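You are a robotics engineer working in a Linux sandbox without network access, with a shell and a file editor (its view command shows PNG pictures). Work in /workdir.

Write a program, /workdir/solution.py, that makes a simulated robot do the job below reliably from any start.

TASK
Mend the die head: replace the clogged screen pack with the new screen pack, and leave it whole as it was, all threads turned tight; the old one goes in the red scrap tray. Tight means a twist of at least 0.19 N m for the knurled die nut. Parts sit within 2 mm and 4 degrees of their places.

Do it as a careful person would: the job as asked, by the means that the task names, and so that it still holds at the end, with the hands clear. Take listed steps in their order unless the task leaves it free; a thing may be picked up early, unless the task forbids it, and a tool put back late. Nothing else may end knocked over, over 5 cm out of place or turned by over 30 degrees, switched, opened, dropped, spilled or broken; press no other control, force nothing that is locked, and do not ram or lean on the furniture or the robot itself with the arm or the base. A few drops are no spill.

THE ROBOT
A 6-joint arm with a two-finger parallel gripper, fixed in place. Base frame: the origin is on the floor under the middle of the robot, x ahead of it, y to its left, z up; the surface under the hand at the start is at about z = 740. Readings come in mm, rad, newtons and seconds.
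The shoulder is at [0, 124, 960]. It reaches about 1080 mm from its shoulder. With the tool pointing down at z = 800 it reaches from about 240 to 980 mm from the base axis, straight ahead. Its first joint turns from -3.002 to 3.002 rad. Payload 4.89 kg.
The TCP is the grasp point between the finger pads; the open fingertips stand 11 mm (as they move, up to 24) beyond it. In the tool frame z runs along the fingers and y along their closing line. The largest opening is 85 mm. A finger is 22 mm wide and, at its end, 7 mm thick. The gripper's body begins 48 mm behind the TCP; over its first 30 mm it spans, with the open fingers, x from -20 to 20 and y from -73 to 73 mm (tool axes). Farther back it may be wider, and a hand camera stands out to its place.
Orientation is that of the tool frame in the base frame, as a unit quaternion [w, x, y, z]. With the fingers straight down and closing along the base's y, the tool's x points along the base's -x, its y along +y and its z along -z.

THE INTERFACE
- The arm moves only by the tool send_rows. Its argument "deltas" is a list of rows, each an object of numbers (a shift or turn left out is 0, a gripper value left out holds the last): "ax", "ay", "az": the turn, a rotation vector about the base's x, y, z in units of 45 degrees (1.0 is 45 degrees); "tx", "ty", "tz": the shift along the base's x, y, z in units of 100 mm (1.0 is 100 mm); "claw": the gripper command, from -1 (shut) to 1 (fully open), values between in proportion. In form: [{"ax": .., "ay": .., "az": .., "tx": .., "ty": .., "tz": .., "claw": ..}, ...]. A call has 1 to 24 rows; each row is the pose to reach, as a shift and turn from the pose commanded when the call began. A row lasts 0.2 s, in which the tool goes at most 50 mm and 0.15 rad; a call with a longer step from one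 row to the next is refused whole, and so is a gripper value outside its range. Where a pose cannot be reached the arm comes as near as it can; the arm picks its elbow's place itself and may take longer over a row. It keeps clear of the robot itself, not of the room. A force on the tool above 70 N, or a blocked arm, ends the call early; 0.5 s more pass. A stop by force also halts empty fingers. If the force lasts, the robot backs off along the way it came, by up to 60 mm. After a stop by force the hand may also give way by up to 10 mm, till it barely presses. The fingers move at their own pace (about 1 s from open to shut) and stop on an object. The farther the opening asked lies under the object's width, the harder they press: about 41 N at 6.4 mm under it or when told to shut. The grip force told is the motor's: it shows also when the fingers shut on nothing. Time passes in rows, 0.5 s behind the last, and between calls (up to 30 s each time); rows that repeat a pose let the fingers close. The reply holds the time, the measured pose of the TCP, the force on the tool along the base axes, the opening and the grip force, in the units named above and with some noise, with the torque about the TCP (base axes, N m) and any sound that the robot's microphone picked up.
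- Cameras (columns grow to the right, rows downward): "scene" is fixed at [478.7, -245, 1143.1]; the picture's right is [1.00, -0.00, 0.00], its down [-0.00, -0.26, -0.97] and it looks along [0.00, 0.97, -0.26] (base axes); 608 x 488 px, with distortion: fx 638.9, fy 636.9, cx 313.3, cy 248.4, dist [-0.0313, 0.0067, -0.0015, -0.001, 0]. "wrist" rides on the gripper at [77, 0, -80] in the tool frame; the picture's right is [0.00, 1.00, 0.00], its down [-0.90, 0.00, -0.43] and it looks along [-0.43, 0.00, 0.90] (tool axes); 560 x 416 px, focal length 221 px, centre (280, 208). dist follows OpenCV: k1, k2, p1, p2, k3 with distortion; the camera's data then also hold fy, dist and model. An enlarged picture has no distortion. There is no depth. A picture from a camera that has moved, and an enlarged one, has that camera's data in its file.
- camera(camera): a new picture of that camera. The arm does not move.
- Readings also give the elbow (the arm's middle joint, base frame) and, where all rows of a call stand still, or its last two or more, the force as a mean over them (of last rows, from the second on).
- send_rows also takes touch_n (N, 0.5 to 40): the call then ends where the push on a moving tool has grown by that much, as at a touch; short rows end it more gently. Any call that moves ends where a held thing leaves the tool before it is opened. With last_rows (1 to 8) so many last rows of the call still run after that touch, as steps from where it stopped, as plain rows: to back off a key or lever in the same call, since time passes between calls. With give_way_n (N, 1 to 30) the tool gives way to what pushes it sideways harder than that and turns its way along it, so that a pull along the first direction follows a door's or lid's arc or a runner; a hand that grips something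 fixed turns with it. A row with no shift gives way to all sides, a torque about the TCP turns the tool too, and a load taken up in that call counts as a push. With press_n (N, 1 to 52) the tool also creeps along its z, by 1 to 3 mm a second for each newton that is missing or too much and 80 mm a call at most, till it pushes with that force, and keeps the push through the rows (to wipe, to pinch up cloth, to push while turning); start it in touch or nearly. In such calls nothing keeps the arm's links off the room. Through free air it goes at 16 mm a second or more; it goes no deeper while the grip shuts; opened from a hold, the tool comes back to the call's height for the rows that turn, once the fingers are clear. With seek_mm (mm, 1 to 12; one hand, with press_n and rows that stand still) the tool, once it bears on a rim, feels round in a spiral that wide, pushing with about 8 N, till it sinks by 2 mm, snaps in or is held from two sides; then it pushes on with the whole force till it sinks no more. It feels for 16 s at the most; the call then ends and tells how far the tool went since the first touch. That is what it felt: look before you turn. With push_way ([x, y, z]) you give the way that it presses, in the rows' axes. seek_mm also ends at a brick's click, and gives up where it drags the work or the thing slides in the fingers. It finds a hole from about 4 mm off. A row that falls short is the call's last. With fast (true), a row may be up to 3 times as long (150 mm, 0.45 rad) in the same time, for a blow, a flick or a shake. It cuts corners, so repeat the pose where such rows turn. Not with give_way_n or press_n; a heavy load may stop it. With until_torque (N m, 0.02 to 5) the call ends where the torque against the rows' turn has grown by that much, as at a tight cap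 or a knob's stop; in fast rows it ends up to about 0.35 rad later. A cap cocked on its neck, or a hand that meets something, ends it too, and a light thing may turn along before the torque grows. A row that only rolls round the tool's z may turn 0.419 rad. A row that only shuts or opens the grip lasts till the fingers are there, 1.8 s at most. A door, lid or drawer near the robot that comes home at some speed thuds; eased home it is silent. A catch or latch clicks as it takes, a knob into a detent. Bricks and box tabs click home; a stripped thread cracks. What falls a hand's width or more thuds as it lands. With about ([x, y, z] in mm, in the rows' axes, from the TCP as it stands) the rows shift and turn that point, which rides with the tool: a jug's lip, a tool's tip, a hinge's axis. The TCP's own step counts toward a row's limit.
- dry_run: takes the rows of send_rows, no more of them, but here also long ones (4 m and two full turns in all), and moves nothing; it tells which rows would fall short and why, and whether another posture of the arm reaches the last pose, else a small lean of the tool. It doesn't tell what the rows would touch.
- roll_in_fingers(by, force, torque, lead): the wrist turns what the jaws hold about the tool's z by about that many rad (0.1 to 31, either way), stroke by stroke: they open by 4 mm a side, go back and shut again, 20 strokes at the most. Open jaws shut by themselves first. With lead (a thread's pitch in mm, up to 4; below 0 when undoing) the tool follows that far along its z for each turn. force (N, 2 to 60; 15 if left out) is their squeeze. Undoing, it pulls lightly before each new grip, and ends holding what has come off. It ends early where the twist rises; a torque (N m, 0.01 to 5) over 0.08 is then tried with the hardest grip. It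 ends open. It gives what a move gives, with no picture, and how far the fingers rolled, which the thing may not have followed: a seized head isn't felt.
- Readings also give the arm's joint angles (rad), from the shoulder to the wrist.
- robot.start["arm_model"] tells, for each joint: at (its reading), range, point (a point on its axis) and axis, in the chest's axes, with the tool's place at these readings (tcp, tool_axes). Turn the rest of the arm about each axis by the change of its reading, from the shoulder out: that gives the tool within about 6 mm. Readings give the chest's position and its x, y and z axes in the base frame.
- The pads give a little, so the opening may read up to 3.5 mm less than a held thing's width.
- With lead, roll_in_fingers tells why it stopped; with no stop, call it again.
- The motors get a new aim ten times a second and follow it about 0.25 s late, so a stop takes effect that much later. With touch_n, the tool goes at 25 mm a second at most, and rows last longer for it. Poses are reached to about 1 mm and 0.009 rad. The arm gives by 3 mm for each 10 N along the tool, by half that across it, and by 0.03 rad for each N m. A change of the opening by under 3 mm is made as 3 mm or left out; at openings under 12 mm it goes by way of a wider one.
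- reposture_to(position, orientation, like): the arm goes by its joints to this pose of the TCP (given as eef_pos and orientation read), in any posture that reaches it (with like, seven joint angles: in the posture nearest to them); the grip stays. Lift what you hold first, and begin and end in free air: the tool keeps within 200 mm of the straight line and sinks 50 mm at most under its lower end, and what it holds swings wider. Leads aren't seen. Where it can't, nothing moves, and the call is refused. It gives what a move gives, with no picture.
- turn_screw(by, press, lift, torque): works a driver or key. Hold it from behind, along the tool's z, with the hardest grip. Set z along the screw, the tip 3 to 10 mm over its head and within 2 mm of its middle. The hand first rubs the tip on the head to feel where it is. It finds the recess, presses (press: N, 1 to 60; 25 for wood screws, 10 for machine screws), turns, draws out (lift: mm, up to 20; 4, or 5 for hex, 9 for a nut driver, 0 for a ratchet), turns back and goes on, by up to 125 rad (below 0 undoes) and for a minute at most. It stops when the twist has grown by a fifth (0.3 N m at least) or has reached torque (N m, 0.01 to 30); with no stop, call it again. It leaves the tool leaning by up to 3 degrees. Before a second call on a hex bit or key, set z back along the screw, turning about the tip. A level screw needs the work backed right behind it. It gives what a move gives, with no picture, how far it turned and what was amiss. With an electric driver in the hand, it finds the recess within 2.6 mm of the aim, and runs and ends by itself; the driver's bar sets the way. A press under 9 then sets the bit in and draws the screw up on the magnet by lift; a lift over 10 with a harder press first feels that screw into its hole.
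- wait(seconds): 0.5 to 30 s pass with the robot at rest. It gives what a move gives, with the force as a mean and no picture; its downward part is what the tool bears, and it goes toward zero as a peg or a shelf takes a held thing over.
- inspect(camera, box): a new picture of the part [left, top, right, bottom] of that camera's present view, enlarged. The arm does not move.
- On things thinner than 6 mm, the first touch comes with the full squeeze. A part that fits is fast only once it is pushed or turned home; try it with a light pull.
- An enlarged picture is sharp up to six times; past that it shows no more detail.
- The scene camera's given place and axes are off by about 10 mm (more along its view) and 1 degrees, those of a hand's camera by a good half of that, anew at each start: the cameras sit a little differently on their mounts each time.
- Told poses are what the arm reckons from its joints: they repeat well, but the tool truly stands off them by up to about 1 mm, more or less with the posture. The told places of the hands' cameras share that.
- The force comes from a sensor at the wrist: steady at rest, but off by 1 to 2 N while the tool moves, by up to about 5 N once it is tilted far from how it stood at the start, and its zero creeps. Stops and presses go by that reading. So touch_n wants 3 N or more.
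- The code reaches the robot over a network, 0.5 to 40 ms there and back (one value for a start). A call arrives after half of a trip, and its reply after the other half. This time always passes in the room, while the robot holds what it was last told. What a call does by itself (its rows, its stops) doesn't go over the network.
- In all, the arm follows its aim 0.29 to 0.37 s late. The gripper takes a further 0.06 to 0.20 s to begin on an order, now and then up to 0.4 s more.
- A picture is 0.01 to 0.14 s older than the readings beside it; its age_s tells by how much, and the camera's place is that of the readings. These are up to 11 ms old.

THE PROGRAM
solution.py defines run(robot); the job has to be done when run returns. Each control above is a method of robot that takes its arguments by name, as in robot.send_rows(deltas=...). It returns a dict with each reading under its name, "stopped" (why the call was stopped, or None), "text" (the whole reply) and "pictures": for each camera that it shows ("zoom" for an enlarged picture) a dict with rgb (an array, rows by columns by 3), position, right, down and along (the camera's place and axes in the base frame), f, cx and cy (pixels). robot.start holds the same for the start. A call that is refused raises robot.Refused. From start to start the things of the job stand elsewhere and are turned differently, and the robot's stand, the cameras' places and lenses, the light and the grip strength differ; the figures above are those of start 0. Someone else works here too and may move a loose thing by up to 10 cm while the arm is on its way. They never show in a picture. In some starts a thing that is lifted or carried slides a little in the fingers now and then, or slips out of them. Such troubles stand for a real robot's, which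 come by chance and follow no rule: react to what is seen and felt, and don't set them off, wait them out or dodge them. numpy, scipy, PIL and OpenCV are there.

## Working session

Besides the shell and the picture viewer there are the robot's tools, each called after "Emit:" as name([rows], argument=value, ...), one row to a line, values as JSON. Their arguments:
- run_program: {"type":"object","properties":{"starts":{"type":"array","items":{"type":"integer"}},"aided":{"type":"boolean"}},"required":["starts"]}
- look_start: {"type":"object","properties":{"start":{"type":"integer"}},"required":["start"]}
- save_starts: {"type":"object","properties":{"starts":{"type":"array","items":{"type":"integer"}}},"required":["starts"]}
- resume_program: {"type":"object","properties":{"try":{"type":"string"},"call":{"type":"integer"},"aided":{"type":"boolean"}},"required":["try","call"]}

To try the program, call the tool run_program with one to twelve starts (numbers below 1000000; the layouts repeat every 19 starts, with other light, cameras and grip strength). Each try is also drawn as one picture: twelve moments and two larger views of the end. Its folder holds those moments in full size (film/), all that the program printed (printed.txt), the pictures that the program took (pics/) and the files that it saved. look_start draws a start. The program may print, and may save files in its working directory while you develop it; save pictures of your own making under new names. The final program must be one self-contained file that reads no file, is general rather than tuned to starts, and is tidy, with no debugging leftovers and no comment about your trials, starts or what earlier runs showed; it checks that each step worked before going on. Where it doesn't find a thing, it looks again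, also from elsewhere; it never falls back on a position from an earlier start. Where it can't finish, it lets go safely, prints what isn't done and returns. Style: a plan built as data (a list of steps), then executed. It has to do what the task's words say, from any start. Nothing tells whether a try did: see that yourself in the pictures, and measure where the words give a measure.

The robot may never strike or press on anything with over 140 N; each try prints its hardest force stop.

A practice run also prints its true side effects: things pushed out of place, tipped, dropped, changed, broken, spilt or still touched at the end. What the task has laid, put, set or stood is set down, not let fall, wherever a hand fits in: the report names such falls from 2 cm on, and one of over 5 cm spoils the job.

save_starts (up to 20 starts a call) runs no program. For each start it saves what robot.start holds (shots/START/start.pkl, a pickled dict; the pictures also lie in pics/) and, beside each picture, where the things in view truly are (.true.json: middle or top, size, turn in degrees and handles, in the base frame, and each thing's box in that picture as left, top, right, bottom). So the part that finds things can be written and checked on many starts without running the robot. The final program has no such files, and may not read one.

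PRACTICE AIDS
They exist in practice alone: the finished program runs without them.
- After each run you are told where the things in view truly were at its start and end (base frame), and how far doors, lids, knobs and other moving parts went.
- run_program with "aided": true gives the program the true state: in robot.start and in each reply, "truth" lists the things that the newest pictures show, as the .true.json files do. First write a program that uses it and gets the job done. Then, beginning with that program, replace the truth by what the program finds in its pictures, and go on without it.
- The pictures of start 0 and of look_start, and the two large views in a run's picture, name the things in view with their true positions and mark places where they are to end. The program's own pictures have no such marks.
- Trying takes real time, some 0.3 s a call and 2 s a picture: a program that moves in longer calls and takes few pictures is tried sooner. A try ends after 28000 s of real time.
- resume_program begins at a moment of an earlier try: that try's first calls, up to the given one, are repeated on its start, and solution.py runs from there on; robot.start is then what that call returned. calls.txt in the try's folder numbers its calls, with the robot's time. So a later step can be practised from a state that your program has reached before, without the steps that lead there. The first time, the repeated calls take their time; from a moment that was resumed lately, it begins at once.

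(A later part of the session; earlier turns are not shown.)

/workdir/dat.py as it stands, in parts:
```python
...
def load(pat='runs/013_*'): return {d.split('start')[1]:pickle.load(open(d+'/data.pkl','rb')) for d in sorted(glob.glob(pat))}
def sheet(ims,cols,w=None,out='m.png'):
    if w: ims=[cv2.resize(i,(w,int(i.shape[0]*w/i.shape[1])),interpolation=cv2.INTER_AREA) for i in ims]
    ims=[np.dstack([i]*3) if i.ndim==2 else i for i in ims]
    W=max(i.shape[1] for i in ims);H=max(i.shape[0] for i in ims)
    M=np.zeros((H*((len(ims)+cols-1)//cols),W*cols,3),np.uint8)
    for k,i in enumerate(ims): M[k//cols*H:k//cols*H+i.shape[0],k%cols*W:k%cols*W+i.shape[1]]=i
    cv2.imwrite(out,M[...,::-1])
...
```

```bash
cd /workdir; cat src/e_arm.py; cat src/c_parts.py
```

```text
# -------------------------------------------------------------------- the arm

PAD_LENGTH, PAD_HALF_WIDTH = 35.0, 11.0
MAX_TILT = np.radians(45)


def attitude(yaw, tilt=0.0):
    """The hand pointing down with its camera opposite `yaw`, then tilted about its closing line."""
    return Rotation.from_euler("ZY", np.stack(np.broadcast_arrays(yaw, tilt + np.pi), -1))


def fingertip(width):
    """How far the fingertips stand beyond the TCP at this opening."""
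    return np.interp(width, [18, 32, 47, 60, 85], [25, 24.3, 22.2, 19.7, 11.7])


def gripper_points(width):
    """Points on the fingers, the body and the camera, in tool axes."""
    tip, pad = fingertip(width), width / 2
    slices = [(tip, 11, pad + 7), (tip - 5, 11, pad + 14), (tip - 20, 11, pad + 14), (tip - 33, 14, pad + 17),
              (tip - 39, 16, pad + 33), (-45, 20, 63), (-70, 20, 72)]
    fingers = [(x, side * y, z) for z, deep, wide in slices for x in (-deep, 0, deep)
               for y in (pad, (pad + wide) / 2, wide) for side in (-1, 1)]
    boxes = [(x, y, z) for x, z in ((62, -88), (87, -77), (100, -100), (-56, -80)) for y in (-17, 0, 17)]
    body = [at_height(42 * heading(bearing), z) for z in (-90, -125, -160) for bearing in np.arange(8) * np.pi / 4]
    return np.array(fingers + boxes + body)


@dataclass
class Hand:
    """A pose of the hand."""
    position: np.ndarray
    yaw: float
    tilt: float = 0.0

    def at(self, z):
        return Hand(at_height(self.position, z), self.yaw, self.tilt)

    def is_near(self, other):
        return np.linalg.norm(self.position - other.position) < 4 and abs(self.yaw - other.yaw) < 0.4

    def way_to(self, goal, count):
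        """So many poses, evenly spaced from this one to the goal."""
        ends = [np.r_[hand.position, hand.yaw, hand.tilt] for hand in (self, goal)]
        return [Hand(pose[:3], *pose[3:]) for pose in np.linspace(*ends, count)]

    def sight(self):
        """Points on the camera's lines of sight to the fingertips."""
        ends = np.linspace([(77, 0, -80)] * 2, [(0, -16, 20), (0, 16, 20)], 8)[1:-2]
        return self.position + attitude(self.yaw, self.tilt).apply(ends.reshape(-1, 3))

    def points(self, width):
        """Points on the gripper and on the undersides of the three wrist joints."""
        rotation = attitude(self.yaw, self.tilt)
        along = rotation.apply(UP)
        last = self.position - 242 * along
        left = unit(np.cross(UP, last))
        middle = last + 100 * unit(np.cross(left, along))
        bowl = 58 * unit(np.array([(x, y, z) for x in (-1, 0, 1) for y in (-1, 0, 1) for z in (-1, -0.1)]))
        joints = [joint + bowl for joint in (last, middle, middle - 127 * left)]
        return np.vstack([self.position + rotation.apply(gripper_points(width))] + joints)


@dataclass
class Hold:
    """A part in the fingers, with its centre and axis in tool axes."""
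    part: Part
    centre: np.ndarray
    axis: np.ndarray

    def tilt(self, hand_tilt):
        return np.arccos(np.clip(attitude(0, hand_tilt).apply(self.axis)[..., 2], -1, 1))

    def points(self, hand):
        """Points on the part and on the hand that holds it."""
        offset, axis = attitude(hand.yaw, hand.tilt).apply([self.centre, self.axis])
        return np.vstack([self.part.rims(hand.position + offset, axis), hand.points(2 * self.part.radius)])

    def hang(self, hand_tilt):
        """How far the part or the fingertips reach below the TCP."""
        tips = fingertip(2 * self.part.radius) * np.cos(hand_tilt) + PAD_HALF_WIDTH * abs(np.sin(hand_tilt))
        return max(tips, self.part.depth(self.tilt(hand_tilt)) - attitude(0, hand_tilt).apply(self.centre)[2])

    def righting(self):
        """The hand's tilt that gives the part its most upright rest, and the angle then left to do."""
        tilts = np.linspace(-MAX_TILT, MAX_TILT, 91)
        left = np.min([rest + 3.5 * np.abs(self.tilt(tilts) - rest) for rest in self.part.rests], 0)
        return tilts[np.argmin(left)], left.min()

    def hand_for(self, floor, yaw, tilt):
        """The pose of the hand in which the part just touches a point of support."""
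        position = floor - attitude(yaw, tilt).apply(self.centre)
        return Hand(at_height(position, floor[2] + self.hang(tilt)), yaw, tilt)


def grasp(part, pose, yaw, tilt=0.0, above_floor=2.0):
    """The hand's pose and its hold, with the pads as far over the part as palm and floor allow."""
    rotation = attitude(yaw, tilt)
    along = rotation.apply(UP)
    past_centre = min(6, PAD_LENGTH - part.body / 2 * abs(along @ pose.axis))
    lowest_corner = past_centre * np.cos(tilt) + PAD_HALF_WIDTH * abs(np.sin(tilt))
    offset = along * (fingertip(2 * part.radius) - past_centre)
    offset -= UP * max(0, lowest_corner + above_floor - part.depth(pose.tilt))
    return Hand(pose.centre - offset, yaw, tilt), Hold(part, *rotation.inv().apply([offset, pose.axis]))


class Arm:
    """Moves, grips and pictures, in terms of the latest readings."""

    TURN_STEP = 0.13
    CALL_ROWS = 22

    def __init__(self, robot):
        self.robot = robot
        self.reading = robot.start
        self.front = 0.0                # yaws are kept within half a turn of this
        self.mount = np.zeros(6)
        picture = robot.start["pictures"]["wrist"]
        view = View(picture)
        self.lens = {key: picture[key] for key in ("f", "cx", "cy")}
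        self.frame = np.array(picture["rgb"].shape[1::-1])
        self.camera_axes = self.rotation.inv().as_matrix() @ view.axes
        self.camera_offset = (view.origin - self.position) @ view.axes

    @property
    def position(self):
        return np.array(self.reading["eef_pos"], float)

    @property
    def rotation(self):
        return Rotation.from_quat(np.roll(self.reading["orientation"], -1))

    @property
    def hand(self):
        _, closing, along = self.rotation.as_matrix().T
        yaw = np.arctan2(-closing[0], closing[1])
        tilt = np.arctan2(-along @ heading(yaw), -along[2])
        return Hand(self.position, self.front + (yaw - self.front + np.pi) % (2 * np.pi) - np.pi, tilt)

    @property
    def width(self):
        return self.reading["width"]

    def send(self, rows, **options):
        """Send rows; tell whether all of them ran."""
        self.reading = self.robot.send_rows(deltas=rows, **options)
        return not self.reading["stopped"]

    def rest(self, seconds=0.5):
        self.reading = self.robot.wait(seconds=seconds)

    def grip(self, width):
        self.send([{"claw": float(np.clip(width / 42.5 - 1, -1, 1))}] * 2)

    def rows_to(self, goal, step):
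        here, rows = self.hand, []
        count = max(np.linalg.norm(goal.position - here.position) / step,
                    np.hypot(goal.yaw - here.yaw, goal.tilt - here.tilt) / self.TURN_STEP)
        for hand in here.way_to(goal, int(count) + 2)[1:]:
            turn = (attitude(hand.yaw, hand.tilt) * self.rotation.inv()).as_rotvec()
            if turn[2] * (hand.yaw - here.yaw) < -1:        # past half a turn
                turn -= 2 * np.pi * unit(turn)
            values = np.r_[(hand.position - here.position) / 100, turn / (np.pi / 4)]
            rows.append(dict(zip(("tx", "ty", "tz", "ax", "ay", "az"), map(float, values))))
        return rows

    def probe(self, goal, step, **options):
        """Go straight towards a pose; tell whether the way was free."""
        for _ in range(12):
            rows = self.rows_to(goal, step)
            if len(rows) <= self.CALL_ROWS:
                return self.send(rows + rows[-1:], **options)
            if not self.send(rows[:self.CALL_ROWS], **options):
                return False
        raise Mishap("the arm does not get to its pose")

    def move(self, goal, step=35, within=6.0, **options):
        """Go straight to a pose, and correct until the hand is within so many mm of it."""
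        for _ in range(4):
            if not self.probe(goal, step, **options):
                raise Mishap(f"a move was stopped: {self.reading['stopped']}")
            if np.linalg.norm(self.position - goal.position) < within:
                return
        if np.linalg.norm(self.position - goal.position) > max(within, 2.0):
            raise Mishap("the arm does not get to its pose")

    def reaches(self, goal):
        return "fall short" not in self.robot.dry_run(deltas=self.rows_to(goal, 500)[-24:])["text"]

    def within_reach(self, goal):
        """The pose, drawn in towards the robot as far as the arm needs."""
        for drawn_in in range(0, 200, 20):
            hand = Hand(goal.position - drawn_in * unit(at_height(goal.position, 0)), goal.yaw, goal.tilt)
            if self.reaches(hand):
                return hand
        raise Mishap("a place to look from is out of reach")

    def rise(self, z):
        """Go straight up to a height, or as near to it as the arm reaches."""
        if self.position[2] < z - 2 and not self.probe(self.hand.at(z), 20):
            raise Mishap(f"a move was stopped: {self.reading['stopped']}")

    def roll(self, angle, rise, step, **options):
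        """Turn about the upright tool, anticlockwise from above; tell whether it went all the way."""
        shares = np.linspace(0, 1, int(abs(angle) / step) + 2)[1:]
        rows = [{"az": float(share * angle / (np.pi / 4)), "tz": float(share * rise / 100)} for share in shares]
        return self.send(rows, **options)

    def twist(self):
        """The torque against a clockwise turn."""
        return self.reading["moment"][2]

    def placed(self, picture, axes):
        """The picture with its camera placed by the arm's own readings."""
        return {**picture, **dict(zip(("right", "down", "along"), axes.T)),
                "position": self.position + axes @ self.camera_offset}

    def look(self, at=None, half=None):
        """A view from the hand camera: all of it, or enlarged to `half` mm round a point."""
        if half is None:
            picture = self.robot.camera(camera="wrist")["pictures"]["wrist"]
        else:
            view = View(self.placed(self.lens, self.rotation.as_matrix() @ self.camera_axes), self.mount)
            size = half * view.f / ((at - view.origin) @ view.axes[:, 2]) * self.frame / self.frame[1]
            size = np.minimum(size, self.frame / 2)
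            middle = np.clip(view.project(at), size, self.frame - size)
            box = [int(edge) for edge in np.r_[middle - size, middle + size]]
            picture = self.robot.inspect(camera="wrist", box=box)["pictures"]["zoom"]
        return View(self.placed(picture, View(picture).axes), self.mount)


# ------------------------------------------------------------------ the parts

class Part:
    """A turned part, given by the (radius, height) corners of its half section."""

    BEARINGS = np.linspace(0, 2 * np.pi, 36, endpoint=False) + np.pi / 36
    SLANTS = np.radians(np.arange(0, 181, 3))

    def __init__(self, name, section, body, seat, rests, colour, colour_range, knurl=()):
        self.name = name
        self.section = np.array(section, float)
        self.radius, self.height = self.section.max(0)
        self.open_width, self.grip_width = 2 * self.radius + 14, 2 * self.radius - 8
        self.body = body                    # height of the cylinder that the fingers take
        self.seat_z = TABLE_Z + seat        # its foot and its top, when it sits on the head
        self.top_z = self.seat_z + self.height
        self.rests = np.radians(rests)      # tilts in which it lies still
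        self.colour, self.colour_range = np.array(colour), np.array(colour_range)
        self.points, self.tangents = self._outline(knurl)
        self.visible = self._visibility()
        self.points[:, 2] -= body / 2

    def _outline(self, knurl):
        """Points and tangents of its rims, flanks and knurled heights, with the eye towards +x."""
        points, tangents = [], []
        for r, z in self.section[self.section[:, 0] > 0]:
            for bearing in self.BEARINGS:
                points.append(at_height(r * heading(bearing), z))
                tangents.append(heading(bearing + np.pi / 2) * r * 2 * np.pi / len(self.BEARINGS))
        for (r, z), (dr, dz) in zip(self.section, np.diff(self.section, axis=0)):
            for rise in np.arange(1.5, dz, 2.5) if dz > 3 else ():
                for side in (-1, 1):
                    points.append([0, side * (r + dr * rise / dz), z + rise])
                    tangents.append(2.5 * np.array([0, side * dr / dz, 1]))
        for z, bearing in product(knurl, np.radians([-30, -10, 10, 30])):
            points.append(at_height(self.radius * heading(bearing), z))
            tangents.append(2.5 * UP)
        return np.array(points), np.array(tangents)

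    def _visibility(self):
        """Which outline points show, for each angle between axis and line of sight."""
        solid = np.zeros((int(self.height * 10) + 20, int(self.radius * 20) + 40), np.uint8)
        middle = solid.shape[1] // 2
        for side in (-1, 1):
            cv2.fillPoly(solid, [np.rint(self.section * [10 * side, 10] + [middle, 10]).astype(np.int32)], 1)
        solid = cv2.erode(solid, np.ones((5, 5), np.uint8))[:, middle:]
        sight = np.c_[np.sin(self.SLANTS), 0 * self.SLANTS, np.cos(self.SLANTS)]
        steps = np.r_[0.7, np.arange(1.5, self.height + self.radius, 1.5)]
        rays = self.points[None, :, None] + sight[:, None, None] * steps[:, None]
        row = np.clip(rays[..., 2] * 10 + 10, 0, solid.shape[0] - 1).astype(int)
        column = np.clip(np.hypot(rays[..., 0], rays[..., 1]) * 10, 0, solid.shape[1] - 1).astype(int)
        return ~solid[row, column].any(-1)

    def edges(self, centres, axes, eye):
        """Outline points, their tangents and visibility for many poses at once."""
        sight = unit(eye - centres)
        cosine = np.sum(sight * axes, -1, keepdims=True)
        front = unit(sight - cosine * axes + 1e-9)
        frames = np.stack([front, np.cross(axes, front), axes], 1)
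        slant = np.rint(np.arccos(np.clip(cosine[:, 0], -1, 1)) / self.SLANTS[1]).astype(int)
        return centres[:, None] + self.points @ frames, self.tangents @ frames, self.visible[slant]

    def rims(self, centre, axis):
        """Points all round it, in one pose."""
        return self.edges(centre[None], axis[None], np.zeros(3))[0][0]

    def insides(self, centres, axes):
        """Points well within it, for many poses at once."""
        offsets = 0.3 * self.radius * np.array([[1, 1, 0], [1, -1, 0], [-1, 1, 0], [-1, -1, 0]])
        return np.concatenate([(centres + axes * (share * self.height - self.body / 2))[:, None] + offsets
                               for share in (0.3, 0.65)], 1)

    def depth(self, tilt):
        """How far its lowest point lies under its centre, tilted by this angle."""
        r, z = self.section.T
        return np.max(np.sin(tilt) * r - np.cos(tilt) * (z - self.body / 2))

    def resting_axes(self):
        """Its axis in each rest, in headings all round where it lies on its side."""
        headings = np.linspace(0, 2 * np.pi, 8 + int(self.height / 2), endpoint=False)
        return [np.sin(tilt) * heading(angle) + np.cos(tilt) * UP for tilt in self.rests
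                for angle in (headings if np.sin(tilt) > 0.1 else [0])]


SPIGOT_HEIGHT = 5
SOCKET = [(0, 5.5), (11.5, 5.5), (11.5, 1), (12.5, 0), (15.5, 0), (16, 0.5)]


def disc(name, body, seat, colour):
    """A 32 mm disc with a socket underneath and a spigot on top."""
    top = body + SPIGOT_HEIGHT
    section = SOCKET + [(16, body - 1.3), (14.8, body), (10.6, body), (10.6, top - 1.6), (9, top), (0, top)]
    return Part(name, section, body, seat, (0, 90, 139, 180), colour, (0.7, 0.4, 0.2))


OLD_PACK = disc("clogged screen pack", 12, 48, (-0.7, -0.95, -0.04))
NEW_PACK = disc("new screen pack", 12, 48, (0.2, -0.3, -0.02))
BREAKER = disc("breaker plate", 14, 60, (-0.38, -0.24, -0.03))
CONE = disc("flow cone", 16, 74, (-1.1, -0.17, -0.04))
DIE = Part("brass die", SOCKET + [(16, 8.8), (14.8, 10), (9, 10), (9, 26.5), (3.6, 36), (0, 36)],
           10, 90, (0, 111), (-0.7, -1.3, 0.27), (0.8, 0.7, 0.25))
NUT = Part("die nut", [(9.8, 66), (17.4, 66), (17.4, 0), (22.6, 0), (23.2, 72.5), (21.5, 74), (9.8, 74)],
           74, 42, (0, 90, 180), (-0.4, -0.22, -0.02), (1.2, 0.4, 0.2), knurl=np.arange(44, 71, 2.5))


@dataclass
class Pose:
    """The middle of a part's body and its axis, and how well pictures bear out its outline and colour."""
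    centre: np.ndarray
    axis: np.ndarray
    support: float = 0.0        # these three as Evidence measures them
    likeness: float = 1.0
    weakest: float = 0.0

    @property
    def score(self):
        return self.support * self.likeness

    @property
    def tilt(self):
        return float(np.arccos(np.clip(self.axis[2], -1, 1)))


def standing(part, place, floor_z):
    return Pose(at_height(place, floor_z + part.body / 2), UP)


class Evidence:
    """Edges and colours of a view at one blur, to score poses against."""

    def __init__(self, view, near, blur, table_colour):
        self.view = view
        self.scale = view.f / ((near - view.origin) @ view.axes[:, 2])
        sigma = max(0.7, blur * self.scale)
        image = cv2.GaussianBlur(np.log(view.rgb.astype(np.float32) + 25), (0, 0), sigma)
        gx, gy = (cv2.Sobel(image, -1, *order) * sigma / 8 for order in ((1, 0), (0, 1)))
        self.tensor = np.dstack([(gx * gx).sum(-1), (gx * gy).sum(-1), (gy * gy).sum(-1)])
        self.tint = cv2.GaussianBlur(tint(view.rgb, table_colour).astype(np.float32), (0, 0), 2.5 * self.scale)

    def _match(self, part, centres, axes):
        """For each bit of outline: how well an edge follows it, its length in view and its direction."""
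        points, tangents, visible = part.edges(centres, axes, self.view.origin)
        pixels = self.view.project(points)
        du, dv = np.moveaxis(self.view.project(points + 0.01 * tangents) - pixels, -1, 0) * 100
        xx, xy, yy = np.moveaxis(cv2.remap(self.tensor, pixels.astype(np.float32), None, cv2.INTER_LINEAR), -1, 0)
        square = du * du + dv * dv + 1e-9
        along = np.sqrt(np.maximum(xx * du * du + 2 * xy * du * dv + yy * dv * dv, 0) / square)
        across = np.sqrt(np.maximum(xx + yy - along ** 2, 0))
        response = (across - along) / (np.maximum(across, along) + 0.04)
        return response, np.sqrt(square) * visible, (du, dv)

    def support(self, part, centres, axes):
        """The share of the part's outline that the picture bears out."""
        response, lengths, _ = self._match(part, centres, axes)
        return np.average(response, -1, lengths)

    def weakest(self, part, centres, axes):
        """The support in the direction that has least of it; low where a straight edge mimics the part."""
        response, lengths, (du, dv) = self._match(part, centres, axes)
        return np.min([np.average(response, -1, lengths * np.cos(np.arctan2(dv, du) - direction) ** 4)
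                       for direction in np.arange(6) * np.pi / 6], 0)

    def likeness(self, part, centres, axes):
        """From 1 where the colour is the part's to 0 where it is not."""
        colours = self.view.sample(part.insides(centres, axes), self.tint).mean(1)
        misfit = np.sum(((colours - part.colour) / part.colour_range) ** 2, -1)
        return 1 / (1 + misfit ** 2)

    def score(self, part, centres, axes):
        scores = self.likeness(part, centres, axes)
        likely = scores > 0.3
        if likely.any():
            scores[likely] *= self.support(part, centres[likely], axes[likely])
        return scores * likely


def best_rests(part, evidence, floors, weights=1.0):
    """For each way to rest, the best pose over these points of support, by its three best views; best first."""
    poses = []
    for axis in part.resting_axes():
        centres = floors + UP * part.depth(np.arccos(axis[2]))
        axes = np.tile(axis, (len(centres), 1))
        scores = np.sort([e.score(part, centres, axes) for e in evidence], 0)[-3:].mean(0) * weights
        poses.append(Pose(centres[np.argmax(scores)], axis, scores.max()))
    return sorted(poses, key=lambda pose: -pose.score)


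def fit_pose(part, views, table_colour, guess, shift, turn=(0, 0, 0), blurs=(1.2, 0.7, 0.4, 0.25)):
    """The best pose within about `shift` and `turn` (both in x, y, z) of a guess, coarse to fine."""
    random = np.random.default_rng(0)
    spread = np.r_[shift, turn]
    trials = np.vstack([0 * spread, random.uniform(-1, 1, (600 if turn[0] else 200, 6)) * spread])
    keep, width = 12 if turn[0] else 4, spread / 4
    for blur in blurs:
        evidence = [Evidence(view, guess.centre, blur, table_colour) for view in views]
        for _ in range(3):
            centres, axes = guess.centre + trials[:, :3], Rotation.from_rotvec(trials[:, 3:]).apply(guess.axis)
            best = np.argsort(-np.mean([e.support(part, centres, axes) for e in evidence], 0))[:keep]
            children = np.repeat(trials[best], 20, 0)
            trials = np.vstack([trials[best], children + random.normal(size=children.shape) * width])
            width = width * 0.75
    centres, axes = centres[best[:1]], axes[best[:1]]
    marks = [[measure(part, centres, axes)[0] for measure in (e.support, e.likeness, e.weakest)] for e in evidence]
    return Pose(centres[0], axes[0], *np.mean(marks, 0))
```

```bash
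cd /workdir; head -20 runs/031_start5021/calls.txt | cut -c1-220; ls runs/031_start5021/pics | wc -l; ls runs/031_start5021/pics | head; cat t22.py; cat dev.py; cat sab.py; cat build.sh
```

```text
1 0.0 s camera
2 2.6 s send_rows
3 2.6 s camera
4 3.6 s dry_run
5 6.1 s send_rows
6 6.1 s inspect
7 6.1 s dry_run
8 9.2 s send_rows
9 9.2 s inspect
10 9.2 s dry_run
11 14.2 s send_rows
12 14.2 s inspect
13 14.3 s dry_run
14 17.3 s send_rows
15 17.3 s inspect
16 21.0 s send_rows
17 21.0 s camera
18 22.1 s send_rows
19 22.2 s dry_run
20 23.2 s send_rows
994
000_scene.json
000_scene.png
000_wrist.json
000_wrist.png
001_scene.json
001_scene.png
003_wrist.json
003_wrist.png
007_zoom.json
007_zoom.png
from lp import *
import json,os
cv2.setNumThreads(1)
def pic(f):
    j=json.load(open(f[:-4]+'.json')); p={k:np.array(j[k]) for k in ('position','right','down','along')}; p.update(f=j['f'],cx=j['cx'],cy=j['cy'],rgb=cv2.imread(f)[...,::-1].copy()); return p
def weakest(part,views,pose,colour,blur=.25):
    S=np.zeros((2,2)); out=[]
    for v in views:
        e=Evidence(v,pose.centre,blur,colour)
        points,tangents,visible=part.edges(pose.centre[None],pose.axis[None],v.origin)
        pixels=v.project(points); du,dv=np.moveaxis(v.project(points+.01*tangents)-pixels,-1,0)*100
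        xx,xy,yy=np.moveaxis(cv2.remap(e.tensor,pixels.astype(np.float32),None,cv2.INTER_LINEAR),-1,0)
        sq=du*du+dv*dv+1e-9; al=np.sqrt(np.maximum(xx*du*du+2*xy*du*dv+yy*dv*dv,0)/sq); ac=np.sqrt(np.maximum(xx+yy-al**2,0))
        r=(ac-al)/(np.maximum(ac,al)+.04); w=np.sqrt(sq)*visible; a=np.arctan2(dv,du)
        out.append([np.average(r,-1,w*np.cos(a-b)**4)[0] for b in np.arange(6)*np.pi/6])
    return np.mean(out,0).min()
if __name__=='__main__':
    d='runs/027_start5011/pics/'; F=sorted(glob.glob(d+'*_zoom.png'),key=lambda f:int(os.path.basename(f).split('_')[0]))
    mount,head,ang,ok=calibrate([pic(f) for f in F[:4]],np.array([620,667,740.]),np.pi/4); print(mount,head,ok)
    v0=View(pic(d+'1494_wrist.png'),mount); tray=find_tray(v0,head,390); b=Bench(head,ang,tray,colour_round(v0,tray),v0); b.stack=[]
    for ns in ((1510,1513,1516),(1449,1452,1455),(1263,1266,1269)):
        V=[View(pic(d+'%d_zoom.png'%n),mount) for n in ns]
        q=b.examine(NEW_PACK,V,Pose(np.array([461,626,756.]),UP)); print(q.centre.round(),'score %.2f weakest %.2f'%(q.score,q.weakest))


# ==== development hooks ====
import pickle as _pk, time as _time, traceback as _tb
np.set_printoptions(precision=2, suppress=True, linewidth=200)
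_log = None; _job = None; _truth = {}; _data = []
def L(*a): print('%6.1f' % _job.arm.reading['t'], *a, file=_log, flush=True)
def _fmt(x):
    if isinstance(x, Part): return x.name
    if isinstance(x, Pose): return 'Pose(%s tilt %.0f az %.0f s %.2f*%.2f)' % (x.centre.round(1), np.degrees(x.tilt), np.degrees(np.arctan2(x.axis[1], x.axis[0])), x.support, x.likeness)
    if isinstance(x, Hand): return 'Hand(%s %.0f %.0f)' % (x.position.round(1), np.degrees(x.yaw), np.degrees(x.tilt))
    if isinstance(x, Hold): return 'Hold(%s %s)' % (x.centre.round(1), x.axis.round(2))
    if isinstance(x, (tuple, list)): return '(' + ' '.join(map(_fmt, x)) + ')'
    if isinstance(x, View): return ''
    if isinstance(x, float): return '%.2f' % x
    return str(x)
def _wrap(cls, name, save=False):
    f = getattr(cls, name)
    def g(self, *a, **k):
        if save: b = {**self.__dict__, 'loose': {p.name: q and (q.centre, q.axis) for p, q in self.loose.items()}, 'stack': [p.name for p in self.stack], 'tray': (self.tray.centre, self.tray.angle), 'grid': None, 'tray_home': None, 'first_views': self.first_views and [v.picture for v in self.first_views]}
        r = f(self, *a, **k)
        L(name, _fmt(a), '->', _fmt(r))
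        if save:
            _data.append(dict(kind=name, t=_job.arm.reading['t'], part=a[0].name, pics=[v.picture for v in a[1]], mount=_job.arm.mount, bench=b, arg=(a[2].centre, a[2].axis) if name == 'examine' else a[2], out=r and (r.centre, r.axis, r.score), truth=dict(_truth)))
            _pk.dump(_data, open('data.pkl', 'wb'))
        return r
    setattr(cls, name, g)
for n in ('feel', 'best_grasp', 'parking', 'snug_nut', 'turn_nut', 'centre', 'sweep_for_head'): _wrap(Job, n)
for n in ('search', 'examine'): _wrap(Bench, n, True)
_fit = fit_pose
def fit_pose(part, views, colour, guess, shift, *a, **k):
    r = _fit(part, views, colour, guess, shift, *a, **k)
    if tuple(shift) == (4, 4, 0): L('lastlook', part.name, 'shift', (r.centre - guess.centre) @ _job.bench.axes, 's %.2f' % r.support)
    elif len(views) == 1 and r.score < 0.42: L('confirm', part.name, 's %.2f' % r.score)
    return r
_sd = Job.lower
def _lower(self, hand, *a, **k):
    r = _sd(self, hand, *a, **k); L('lower', self.hold.part.name, _fmt(hand), 'off', self.arm.position - hand.position, r); return r
Job.lower = _lower
_roll = Arm.roll
def _r(self, angle, *a, **k):
    w = self.width; r = _roll(self, angle, *a, **k)
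    if w < 50: L('  roll %.3f' % angle, r, 'F', self.reading['contact_force'], 'M', self.reading['moment'][2], 'w', w, self.reading['gripper_force'], 'yaw %.0f' % np.degrees(self.hand.yaw))
    return r
Arm.roll = _r
_att = attempt
def attempt(job, text, action):
    global _job
    _job = job; L('STEP', text); t = _time.time()
    def act(job):
        try: action(job)
        except Exception as e:
            L('MISHAP', repr(e)[:200], _fmt(job.arm.hand), 'w', job.arm.width, [f.name for f in _tb.extract_tb(e.__traceback__)][1:]); raise
    r = _att(job, text, act)
    if text.startswith('find') and r: L('bench', job.bench.head, 'angle %.1f back %.0f' % (np.degrees(job.bench.angle), job.bench.back), job.arm.mount, job.bench.colour)
    return r
class _Spy:
    def __init__(s, r): s._r = r
    def __getattr__(s, n):
        f = getattr(s._r, n)
        if n in ('start', 'Refused'): return f
        def g(**k):
            r = f(**k)
            for t in r.get('truth', []): _truth[t['name']] = t
            if r.get('heard'): L('heard', r['heard'])
            return r
        return g
_run = run
def run(robot):
    global _log
    _log = open('log.txt', 'w'); _run(_Spy(robot))
# ---- practice only: open the fingers at a random moment of some carries
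_rng = None; _budget = [3]; _armed = [None]
_carry = Job.carry
def _c(self, goal):
    global _rng
    if _rng is None: _rng = np.random.default_rng(int(self.arm.robot.start['pictures']['wrist']['rgb'].sum()))
    _armed[0] = int(_rng.integers(0, 42)) if _budget[0] and _rng.random() < 0.33 else None
    try: _carry(self, goal)
    finally: _armed[0] = None
Job.carry = _c
_send = Arm.send
def _s(self, rows, **k):
    if _armed[0] is not None:
        if _armed[0] < len(rows):
            n = _armed[0]; _armed[0] = None; _budget[0] -= 1; p = _job.hold.part
            rows = [dict(r) for r in (rows + rows[-1:] * 3)[:n + 3]]
            for r in rows[n:]: r['claw'] = float((p.open_width) / 42.5 - 1)
            _send(self, rows); L('SABOTAGE', p.name, _job.bench.local(self.position).round()); self.rest(1); self.grip(p.grip_width)
            self.reading['stopped'] = 'sabotage'; return False
        _armed[0] -= len(rows)
    return _send(self, rows, **k)
Arm.send = _s
#!/bin/sh
# build.sh [extra files]
cat src/[a-g]_*.py "$@" > solution.py && python3 -c "import solution"
```

```bash
cd /workdir; cat src/a_camera.py src/b_head.py
```

```text
"""Replace the screen pack of the die head. Lengths in mm, forces in N, base frame."""
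from collections import Counter
from dataclasses import dataclass
from itertools import product
from typing import Callable

import cv2
import numpy as np
from scipy import ndimage
from scipy.optimize import least_squares
from scipy.spatial.transform import Rotation

TABLE_Z = 740.0
UP = np.array([0.0, 0.0, 1.0])


class Mishap(Exception):
    """Something did not go as the step meant it to."""


def unit(v):
    return v / np.linalg.norm(v, axis=-1, keepdims=True)


def heading(angle):
    return np.array([np.cos(angle), np.sin(angle), 0.0])


def level_axes(angle):
    """Columns: the heading, its left and up."""
    return np.column_stack([heading(angle), heading(angle + np.pi / 2), UP])


def at_height(point, z):
    return np.array([point[0], point[1], z], float)


def gap(a, b):
    """Horizontal distance between two points."""
    return float(np.hypot(a[0] - b[0], a[1] - b[1]))


# ------------------------------------------------------------------- pictures

class View:
    """A picture with its camera; `mount` corrects the told place (shift, turn)."""

    def __init__(self, picture, mount=np.zeros(6)):
        axes = np.array([picture["right"], picture["down"], picture["along"]]).T
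        self.picture = picture
        self.rgb = picture.get("rgb")
        self.axes = (Rotation.from_matrix(axes) * Rotation.from_rotvec(mount[3:])).as_matrix()
        self.origin = picture["position"] + axes @ mount[:3]
        self.f = picture["f"]
        self.centre = np.array([picture["cx"], picture["cy"]])

    def project(self, points):
        local = (points - self.origin) @ self.axes
        return self.centre + self.f * local[..., :2] / np.maximum(local[..., 2:], 1.0)

    def sample(self, points, image=None):
        """Values of the picture at a 2-D array of world points; 0 outside it."""
        pixels = self.project(points).astype(np.float32)
        image = self.rgb if image is None else image
        return cv2.remap(image.astype(np.float32), pixels, None, cv2.INTER_LINEAR)


class Grid:
    """A level square raster round a point."""

    def __init__(self, centre, half, cell):
        self.cell = cell
        ticks = np.arange(-half, half + cell / 2, cell)
        x, y = np.meshgrid(centre[0] + ticks, centre[1] + ticks, indexing="ij")
        self.points = np.dstack([x, y, np.full_like(x, centre[2])])

    def index(self, points):
        steps = (points[..., :2] - self.points[0, 0, :2]) / self.cell
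        steps = np.clip(np.rint(steps).astype(int), 0, len(self.points) - 1)
        return steps[..., 0], steps[..., 1]

    def distance_from(self, point):
        return np.linalg.norm(self.points[..., :2] - point[:2], axis=-1)

    def room(self, mask):
        """Distance from each cell to the nearest one outside the mask."""
        return ndimage.distance_transform_edt(np.pad(mask, 1))[1:-1, 1:-1] * self.cell

    def ring_mean(self, image, inner, outer):
        n = int(np.ceil(outer / self.cell))
        radius = np.hypot(*np.mgrid[-n:n + 1, -n:n + 1]) * self.cell
        ring = ((radius >= inner) & (radius <= outer)).astype(np.float32)
        return cv2.filter2D(image.astype(np.float32), -1, ring / ring.sum())

    def blob_centre(self, image, seed, level):
        """Middle and area of the patch above `level` that holds the seed cell."""
        labels, _ = ndimage.label(image > level)
        patch = labels == labels[seed]
        return self.points[patch].mean(0), patch.sum() * self.cell ** 2


def peak(image):
    return np.unravel_index(np.argmax(image), image.shape)


def hull(mask):
    """The convex hull of a mask, as a mask."""
    corners = cv2.convexHull(cv2.findNonZero(mask.astype(np.uint8)))
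    return cv2.fillConvexPoly(np.zeros(mask.shape, np.uint8), corners, 1) > 0


def tint(rgb, table_colour):
    """Brightness, blueness and greenness, compared with the table top."""
    r, g, b = np.moveaxis(np.log((rgb + 8.0) / (table_colour + 8.0)), -1, 0)
    return np.stack([(r + g + b) / 3, b - r, g - (r + b) / 2], -1)


def is_table(rgb, table_colour):
    return np.all(np.abs(tint(rgb, table_colour)) < [0.7, 0.12, 0.08], -1)


def is_red(rgb):
    r, g, b = np.moveaxis(rgb.astype(np.float32), -1, 0)
    return (r > 50) & (r > 1.45 * g) & (r > 1.4 * b) & (g < b + 0.17 * r)


def is_brass(rgb):
    r, g, b = np.moveaxis(rgb.astype(np.float32), -1, 0)
    return (r > 35) & (b < 0.62 * r) & (g > 0.6 * r) & (g > b + 0.2 * r) & (g < 1.15 * r)


# ------------------------------------------------------ the tray and the head

BOLTS = np.array([[37, 49], [37, -49], [-37, -49], [-37, 49]], float)
BOLT_Z = TABLE_Z + 12.5
DIE_TIP_Z = TABLE_Z + 126.0


@dataclass
class Tray:
    centre: np.ndarray
    angle: float

    HALF, WALL = 55.0, 53.5         # from its middle to the outside and to the middle of a wall
    FLOOR_Z = TABLE_Z + 4
    RIM_Z = TABLE_Z + 30

    def reach(self, points):
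        """Half the side of the square round its middle on which each point lies."""
        return np.abs((points - self.centre) @ level_axes(self.angle)[:, :2]).max(-1)

    def square_to(self, angle):
        """The nearest angle that is in line with its walls."""
        return angle + (self.angle - angle + np.pi / 4) % (np.pi / 2) - np.pi / 4


def red_patches(view, grid):
    """The footprints, as sets of grid points, of red things as tall as the tray."""
    labels, count = ndimage.label(ndimage.binary_opening(is_red(view.rgb), iterations=2))
    red = np.zeros(labels.shape, bool)
    for label in range(1, count + 1):
        red |= hull(labels == label)
    footprint = np.minimum(view.sample(grid.points, red), view.sample(grid.points + UP * (Tray.RIM_Z - TABLE_Z), red))
    labels, count = ndimage.label(footprint > 0.5)
    return [grid.points[labels == label] for label in range(1, count + 1)]


def find_tray(views, near, span):
    """The red square in these views that best fits the tray's size; or None."""
    grid = Grid(at_height(near, TABLE_Z), span, 2)
    best, least = None, 0.3
    for patch in (patch for view in views for patch in red_patches(view, grid)):
        middle, sides, degrees = cv2.minAreaRect(patch[:, :2].astype(np.float32))
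        misfit = np.abs(np.array(sides) / (2 * Tray.HALF) - 1).max()
        if misfit < least:
            best, least = Tray(at_height(middle, Tray.FLOOR_Z), np.radians(degrees)), misfit
    return best


def colour_round(view, tray):
    """The colour of the table top round the tray."""
    grid = Grid(at_height(tray.centre, TABLE_Z), 110, 2)
    return np.median(view.sample(grid.points)[np.abs(grid.distance_from(tray.centre) - 97) < 12], 0)


def bolt_places(centre, angle):
    return at_height(centre, BOLT_Z) + BOLTS @ level_axes(angle)[:, :2].T


def bolt_contrast(view, grid):
    """How much each cell looks like a bright bolt head on a dark plate."""
    grey = view.sample(grid.points).min(-1)
    spot, ring = grid.ring_mean(grey, 0, 3.5), grid.ring_mean(grey, 6, 8.5)
    seen = grid.ring_mean(grey > 0, 0, 7) > 0.98
    return grey, (spot - ring) / (spot + ring + 20) * seen


def match_bolts(contrast, grid, angles):
    """Score and angle of the best bolt pattern centred on every cell."""
    contrast = np.clip(contrast, 0, 0.3)
    scores = []
    for angle in angles:
        shifts = bolt_places(np.zeros(3), angle)[:, :2] / grid.cell
        scores.append(sum(ndimage.shift(contrast, -np.rint(s), order=0) for s in shifts))
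    return np.max(scores, 0), np.asarray(angles)[np.argmax(scores, 0)]


def find_head(view, near, table_colour):
    """Rough axis and angle of the head, by its bolts and the table round it; or None."""
    grid = Grid(at_height(near, BOLT_Z), 380, 1.5)
    _, contrast = bolt_contrast(view, grid)
    table = is_table(view.sample(grid.points), table_colour)
    outward = np.arctan2(near[1], near[0])
    score, angles = match_bolts(ndimage.maximum_filter(contrast, 3), grid, outward + np.radians(np.arange(-90, 90, 3)))
    score *= (grid.ring_mean(table, 76, 100) > 0.4) & (grid.ring_mean(table, 0, 45) < 0.25)
    best = peak(score)
    return (grid.points[best], angles[best]) if score[best] > 0.6 else None


def head_marks(view, centre, angle, slack):
    """Pixels of the plate's bolts (keys 0 to 3) and of the die's bore (key 4)."""
    grid = Grid(at_height(centre, BOLT_Z), 90, 0.5)
    _, contrast = bolt_contrast(view, grid)
    score, angles = match_bolts(contrast, grid, angle + np.radians(np.arange(-6, 7, 1.5)))
    best = peak(score * (grid.distance_from(centre) < 25))
    marks = {}
    for key, place in enumerate(bolt_places(grid.points[best], angles[best])):
        patch = Grid(place, 16, 0.2)
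        grey, contrast = bolt_contrast(view, patch)
        seed = peak(contrast * (patch.distance_from(place) < slack))
        if contrast[seed] > 0.08:
            level = (grey[seed] + np.percentile(grey[grey > 0], 35)) / 2
            middle, area = patch.blob_centre(grey, seed, level)
            if 35 < area < 80:
                marks[key] = view.project(middle)
    patch = Grid(at_height(grid.points[best], DIE_TIP_Z), 14, 0.1)
    rgb = view.sample(patch.points)
    red = ndimage.gaussian_filter(rgb[..., 0], 2)
    ring = patch.ring_mean(red, 1.9, 2.9)
    depth = (1 - patch.ring_mean(red, 0, 0.8) / (ring + 5)) * (patch.ring_mean(is_brass(rgb), 1.9, 6) > 0.5)
    seed = peak(depth)
    if depth[seed] > 0.3:
        middle, area = patch.blob_centre(-red, seed, -(red[seed] + ring[seed]) / 2)
        if area < 9:
            marks[4] = view.project(middle)
    return marks


def calibrate(pictures, centre, angle):
    """Fit the hand camera's mount and the head's place to several pictures.

    Returns the mount, the head's axis, its angle and whether the fit is sound.
    """
    def misfit(x, marks):
        places = np.vstack([bolt_places(x[6:8], x[8]), at_height(x[6:8], DIE_TIP_Z)])
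        errors = [x[:3] / 20, x[3:6] / 0.03]
        for picture, found in zip(pictures, marks):
            pixels = View(picture, x[:6]).project(places)
            errors += [pixels[key] - pixel for key, pixel in found.items()]
        return np.concatenate(errors)

    x = np.r_[np.zeros(6), centre[:2], angle]
    for slack, loss in ((7.0, "soft_l1"), (4.0, "soft_l1"), (2.5, "cauchy")):
        marks = [head_marks(View(p, x[:6]), x[6:8], x[8], slack) for p in pictures]
        fit = least_squares(misfit, x, loss=loss, args=(marks,),
                            x_scale=[1, 1, 1, 0.01, 0.01, 0.01, 1, 1, 0.01])
        x = fit.x
    agreeing = np.sum(np.hypot(*fit.fun[6:].reshape(-1, 2).T) < 1.5)
    sound = agreeing >= 14 and sum(4 in found for found in marks) >= 2
    return x[:6], at_height(x[6:8], TABLE_Z), x[8], sound
```

```bash
cd /workdir; python3 -c "
import glob,json,os,cv2,numpy as np,dat
d='runs/031_start5021/'
calls={int(l.split()[0]):l.split()[1] for l in open(d+'calls.txt')}
F=sorted(glob.glob(d+'pics/*_wrist.png'),key=lambda f:int(os.path.basename(f).split('_')[0]))
J=[json.load(open(f[:-4]+'.json')) for f in F]
p0=np.array(J[3]['position'])
sel=[(f,j) for f,j in zip(F,J) if np.linalg.norm(np.array(j['position'])-p0)<15]
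print(len(F),len(sel),p0)
ims=[]
for f,j in sel[12:]:
    i=cv2.imread(f)[...,::-1].copy()[40:300,100:460].copy()
    cv2.putText(i,os.path.basename(f).split('_')[0],(5,20),0,0.7,(255,255,0),2); ims.append(i)
dat.sheet(ims[:48],8,w=260,out='m.png'); print(len(ims))
"; cat runs/031_start5021/pics/003_wrist.json
```

```text
146 44 [ 520.4  497.3 1030.5]
32
{"position": [345.7, 555.3, 1130.4], "right": [-0.8481, 0.5298, -0.0008], "down": [0.4788, 0.7672, 0.4268], "along": [0.2267, 0.3616, -0.9043], "f": 220.7, "cx": 280.0, "cy": 208.0, "age_s": 0.024}
```

View /workdir/m.png

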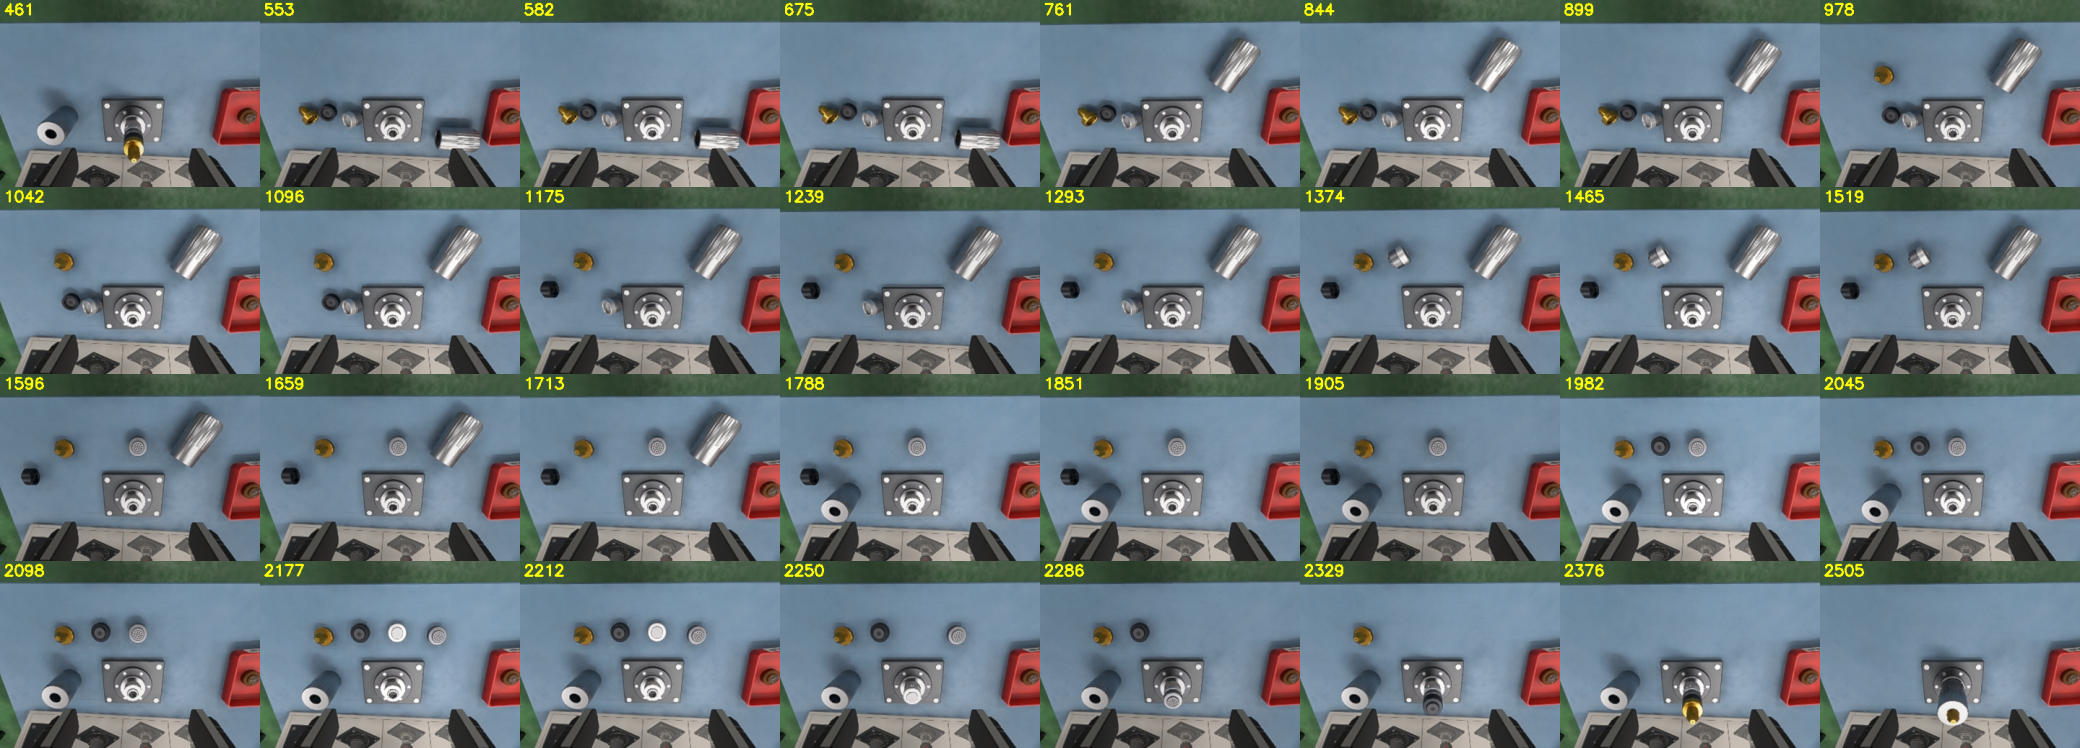

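```bash
cd /workdir; python3 -c "
import glob,json,os,cv2,numpy as np,dat
d='runs/031_start5028/'
F=sorted(glob.glob(d+'pics/*_zoom.png')+glob.glob(d+'pics/*_wrist.png'),key=lambda f:int(os.path.basename(f).split('_')[0]))
print([os.path.basename(f) for f in F])
ims=[]
for f in F[-40:]:
    i=cv2.imread(f)[...,::-1].copy(); i=cv2.resize(i,(400,297))
    cv2.putText(i,os.path.basename(f),(5,20),0,0.7,(255,255,0),2); ims.append(i)
dat.sheet(ims[-25:],5,out='m.png'); print(len(ims))
"; tail -120 runs/031_start5028/calls.txt | tr '\n' ';'; ls runs/031_start5028/film
```

```text
['000_wrist.png', '003_wrist.png', '007_zoom.png', '010_zoom.png', '014_zoom.png', '017_zoom.png', '020_wrist.png', '024_wrist.png', '027_wrist.png', '031_wrist.png', '036_wrist.png', '039_wrist.png', '043_zoom.png', '046_zoom.png', '050_zoom.png', '156_wrist.png', '186_wrist.png', '189_wrist.png', '193_wrist.png', '197_wrist.png', '200_wrist.png', '204_zoom.png', '207_zoom.png', '210_zoom.png', '214_wrist.png', '244_wrist.png', '276_wrist.png', '279_wrist.png', '283_wrist.png', '287_wrist.png', '290_wrist.png', '295_zoom.png', '298_zoom.png', '302_zoom.png', '307_wrist.png', '310_wrist.png', '313_wrist.png', '317_wrist.png', '320_wrist.png', '326_zoom.png', '329_zoom.png', '333_zoom.png', '346_wrist.png', '349_wrist.png', '352_wrist.png', '356_wrist.png', '359_wrist.png', '366_zoom.png', '369_zoom.png', '373_zoom.png', '377_wrist.png', '380_wrist.png', '383_wrist.png', '388_wrist.png', '391_wrist.png', '397_zoom.png', '400_zoom.png', '404_zoom.png', '417_wrist.png', '420_wrist.png', '423_wrist.png', '427_wrist.png', '430_wrist.png', '437_zoom.png', '440_zoom.png', '444_zoom.png', '448_wrist.png', '451_wrist.png', '454_wrist.png', '458_wrist.png', '462_wrist.png', '468_zoom.png', '471_zoom.png', '476_zoom.png',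 '490_wrist.png', '493_wrist.png', '496_wrist.png', '500_wrist.png', '503_wrist.png', '509_zoom.png', '512_zoom.png', '516_zoom.png', '521_wrist.png', '524_wrist.png', '527_wrist.png', '531_wrist.png', '534_wrist.png', '540_zoom.png', '543_zoom.png', '548_zoom.png', '562_wrist.png', '566_wrist.png', '569_wrist.png', '572_wrist.png', '576_wrist.png', '579_wrist.png', '586_zoom.png', '589_zoom.png', '593_zoom.png', '607_wrist.png', '611_wrist.png', '615_wrist.png', '618_wrist.png', '622_wrist.png', '625_wrist.png', '631_zoom.png', '634_zoom.png', '639_zoom.png', '654_wrist.png', '658_wrist.png', '661_wrist.png', '664_wrist.png', '668_wrist.png', '671_wrist.png', '677_zoom.png', '680_zoom.png', '685_zoom.png', '701_wrist.png', '704_wrist.png', '707_wrist.png', '711_wrist.png', '714_wrist.png', '720_zoom.png', '723_zoom.png', '728_zoom.png', '733_wrist.png']
40
573 825.5 s dry_run;574 828.9 s send_rows;575 828.9 s camera;576 835.7 s dry_run;577 835.7 s dry_run;578 835.8 s dry_run;579 835.8 s dry_run;580 838.6 s send_rows;581 838.6 s inspect;582 838.6 s dry_run;583 839.9 s send_rows;584 839.9 s inspect;585 839.9 s dry_run;586 840.0 s dry_run;587 840.0 s dry_run;588 842.5 s send_rows;589 842.5 s inspect;590 851.7 s dry_run;591 851.8 s dry_run;592 851.8 s dry_run;593 851.8 s dry_run;594 854.3 s send_rows;595 857.0 s send_rows;596 860.6 s send_rows;597 863.1 s wait;598 864.6 s send_rows;599 866.2 s send_rows;600 867.7 s send_rows;601 867.7 s dry_run;602 870.4 s send_rows;603 870.4 s camera;604 871.8 s send_rows;605 871.9 s dry_run;606 872.9 s send_rows;607 872.9 s camera;608 873.4 s dry_run;609 875.9 s send_rows;610 875.9 s camera;611 875.9 s dry_run;612 879.4 s send_rows;613 879.4 s camera;614 879.4 s dry_run;615 884.5 s send_rows;616 886.8 s send_rows;617 886.8 s camera;618 886.8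 s dry_run;619 890.3 s send_rows;620 890.3 s camera;621 896.5 s dry_run;622 896.6 s dry_run;623 896.6 s dry_run;624 896.6 s dry_run;625 899.4 s send_rows;626 899.4 s inspect;627 899.5 s dry_run;628 900.7 s send_rows;629 900.7 s inspect;630 900.8 s dry_run;631 900.8 s dry_run;632 900.8 s dry_run;633 902.5 s send_rows;634 902.5 s inspect;635 913.0 s dry_run;636 913.0 s dry_run;637 913.0 s dry_run;638 913.0 s dry_run;639 913.0 s dry_run;640 914.7 s send_rows;641 916.9 s send_rows;642 920.5 s send_rows;643 923.1 s wait;644 924.3 s send_rows;645 926.0 s send_rows;646 927.4 s send_rows;647 927.4 s dry_run;648 929.7 s send_rows;649 929.7 s camera;650 930.1 s dry_run;651 931.8 s send_rows;652 931.8 s camera;653 931.8 s dry_run;654 935.3 s send_rows;655 935.3 s camera;656 935.3 s dry_run;657 940.4 s send_rows;658 941.8 s send_rows;659 941.8 s camera;660 941.9 s dry_run;661 945.3 s send_rows;662 945.3 s camera;663 950.7 s dry_run;664 950.7 s dry_run;665 950.8 s dry_run;666 950.8 s dry_run;667 953.4 s send_rows;668 953.5 s inspect;669 953.5 s dry_run;670 955.6 s send_rows;671 955.6 s inspect;672 955.7 s dry_run;673 955.7 s dry_run;674 955.7 s dry_run;675 958.2 s send_rows;676 958.2 s inspect;677 969.8 s send_rows;678 969.8 s dry_run;679 972.2 s send_rows;680 972.2 s camera;681 972.8 s dry_run;682 972.8 s dry_run;683 972.9 s dry_run;684 972.9 s dry_run;685 974.5 s send_rows;686 979.2 s send_rows;687 982.8 s send_rows;688 985.3 s wait;689 986.7 s send_rows;690 988.4 s send_rows;691 989.8 s send_rows;692 991.7 s send_rows;00_0s.png
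01_36s.png
02_80s.png
03_107s.png
04_152s.png
05_212s.png
06_310s.png
07_439s.png
08_614s.png
09_730s.png
10_861s.png
11_992s.png
```

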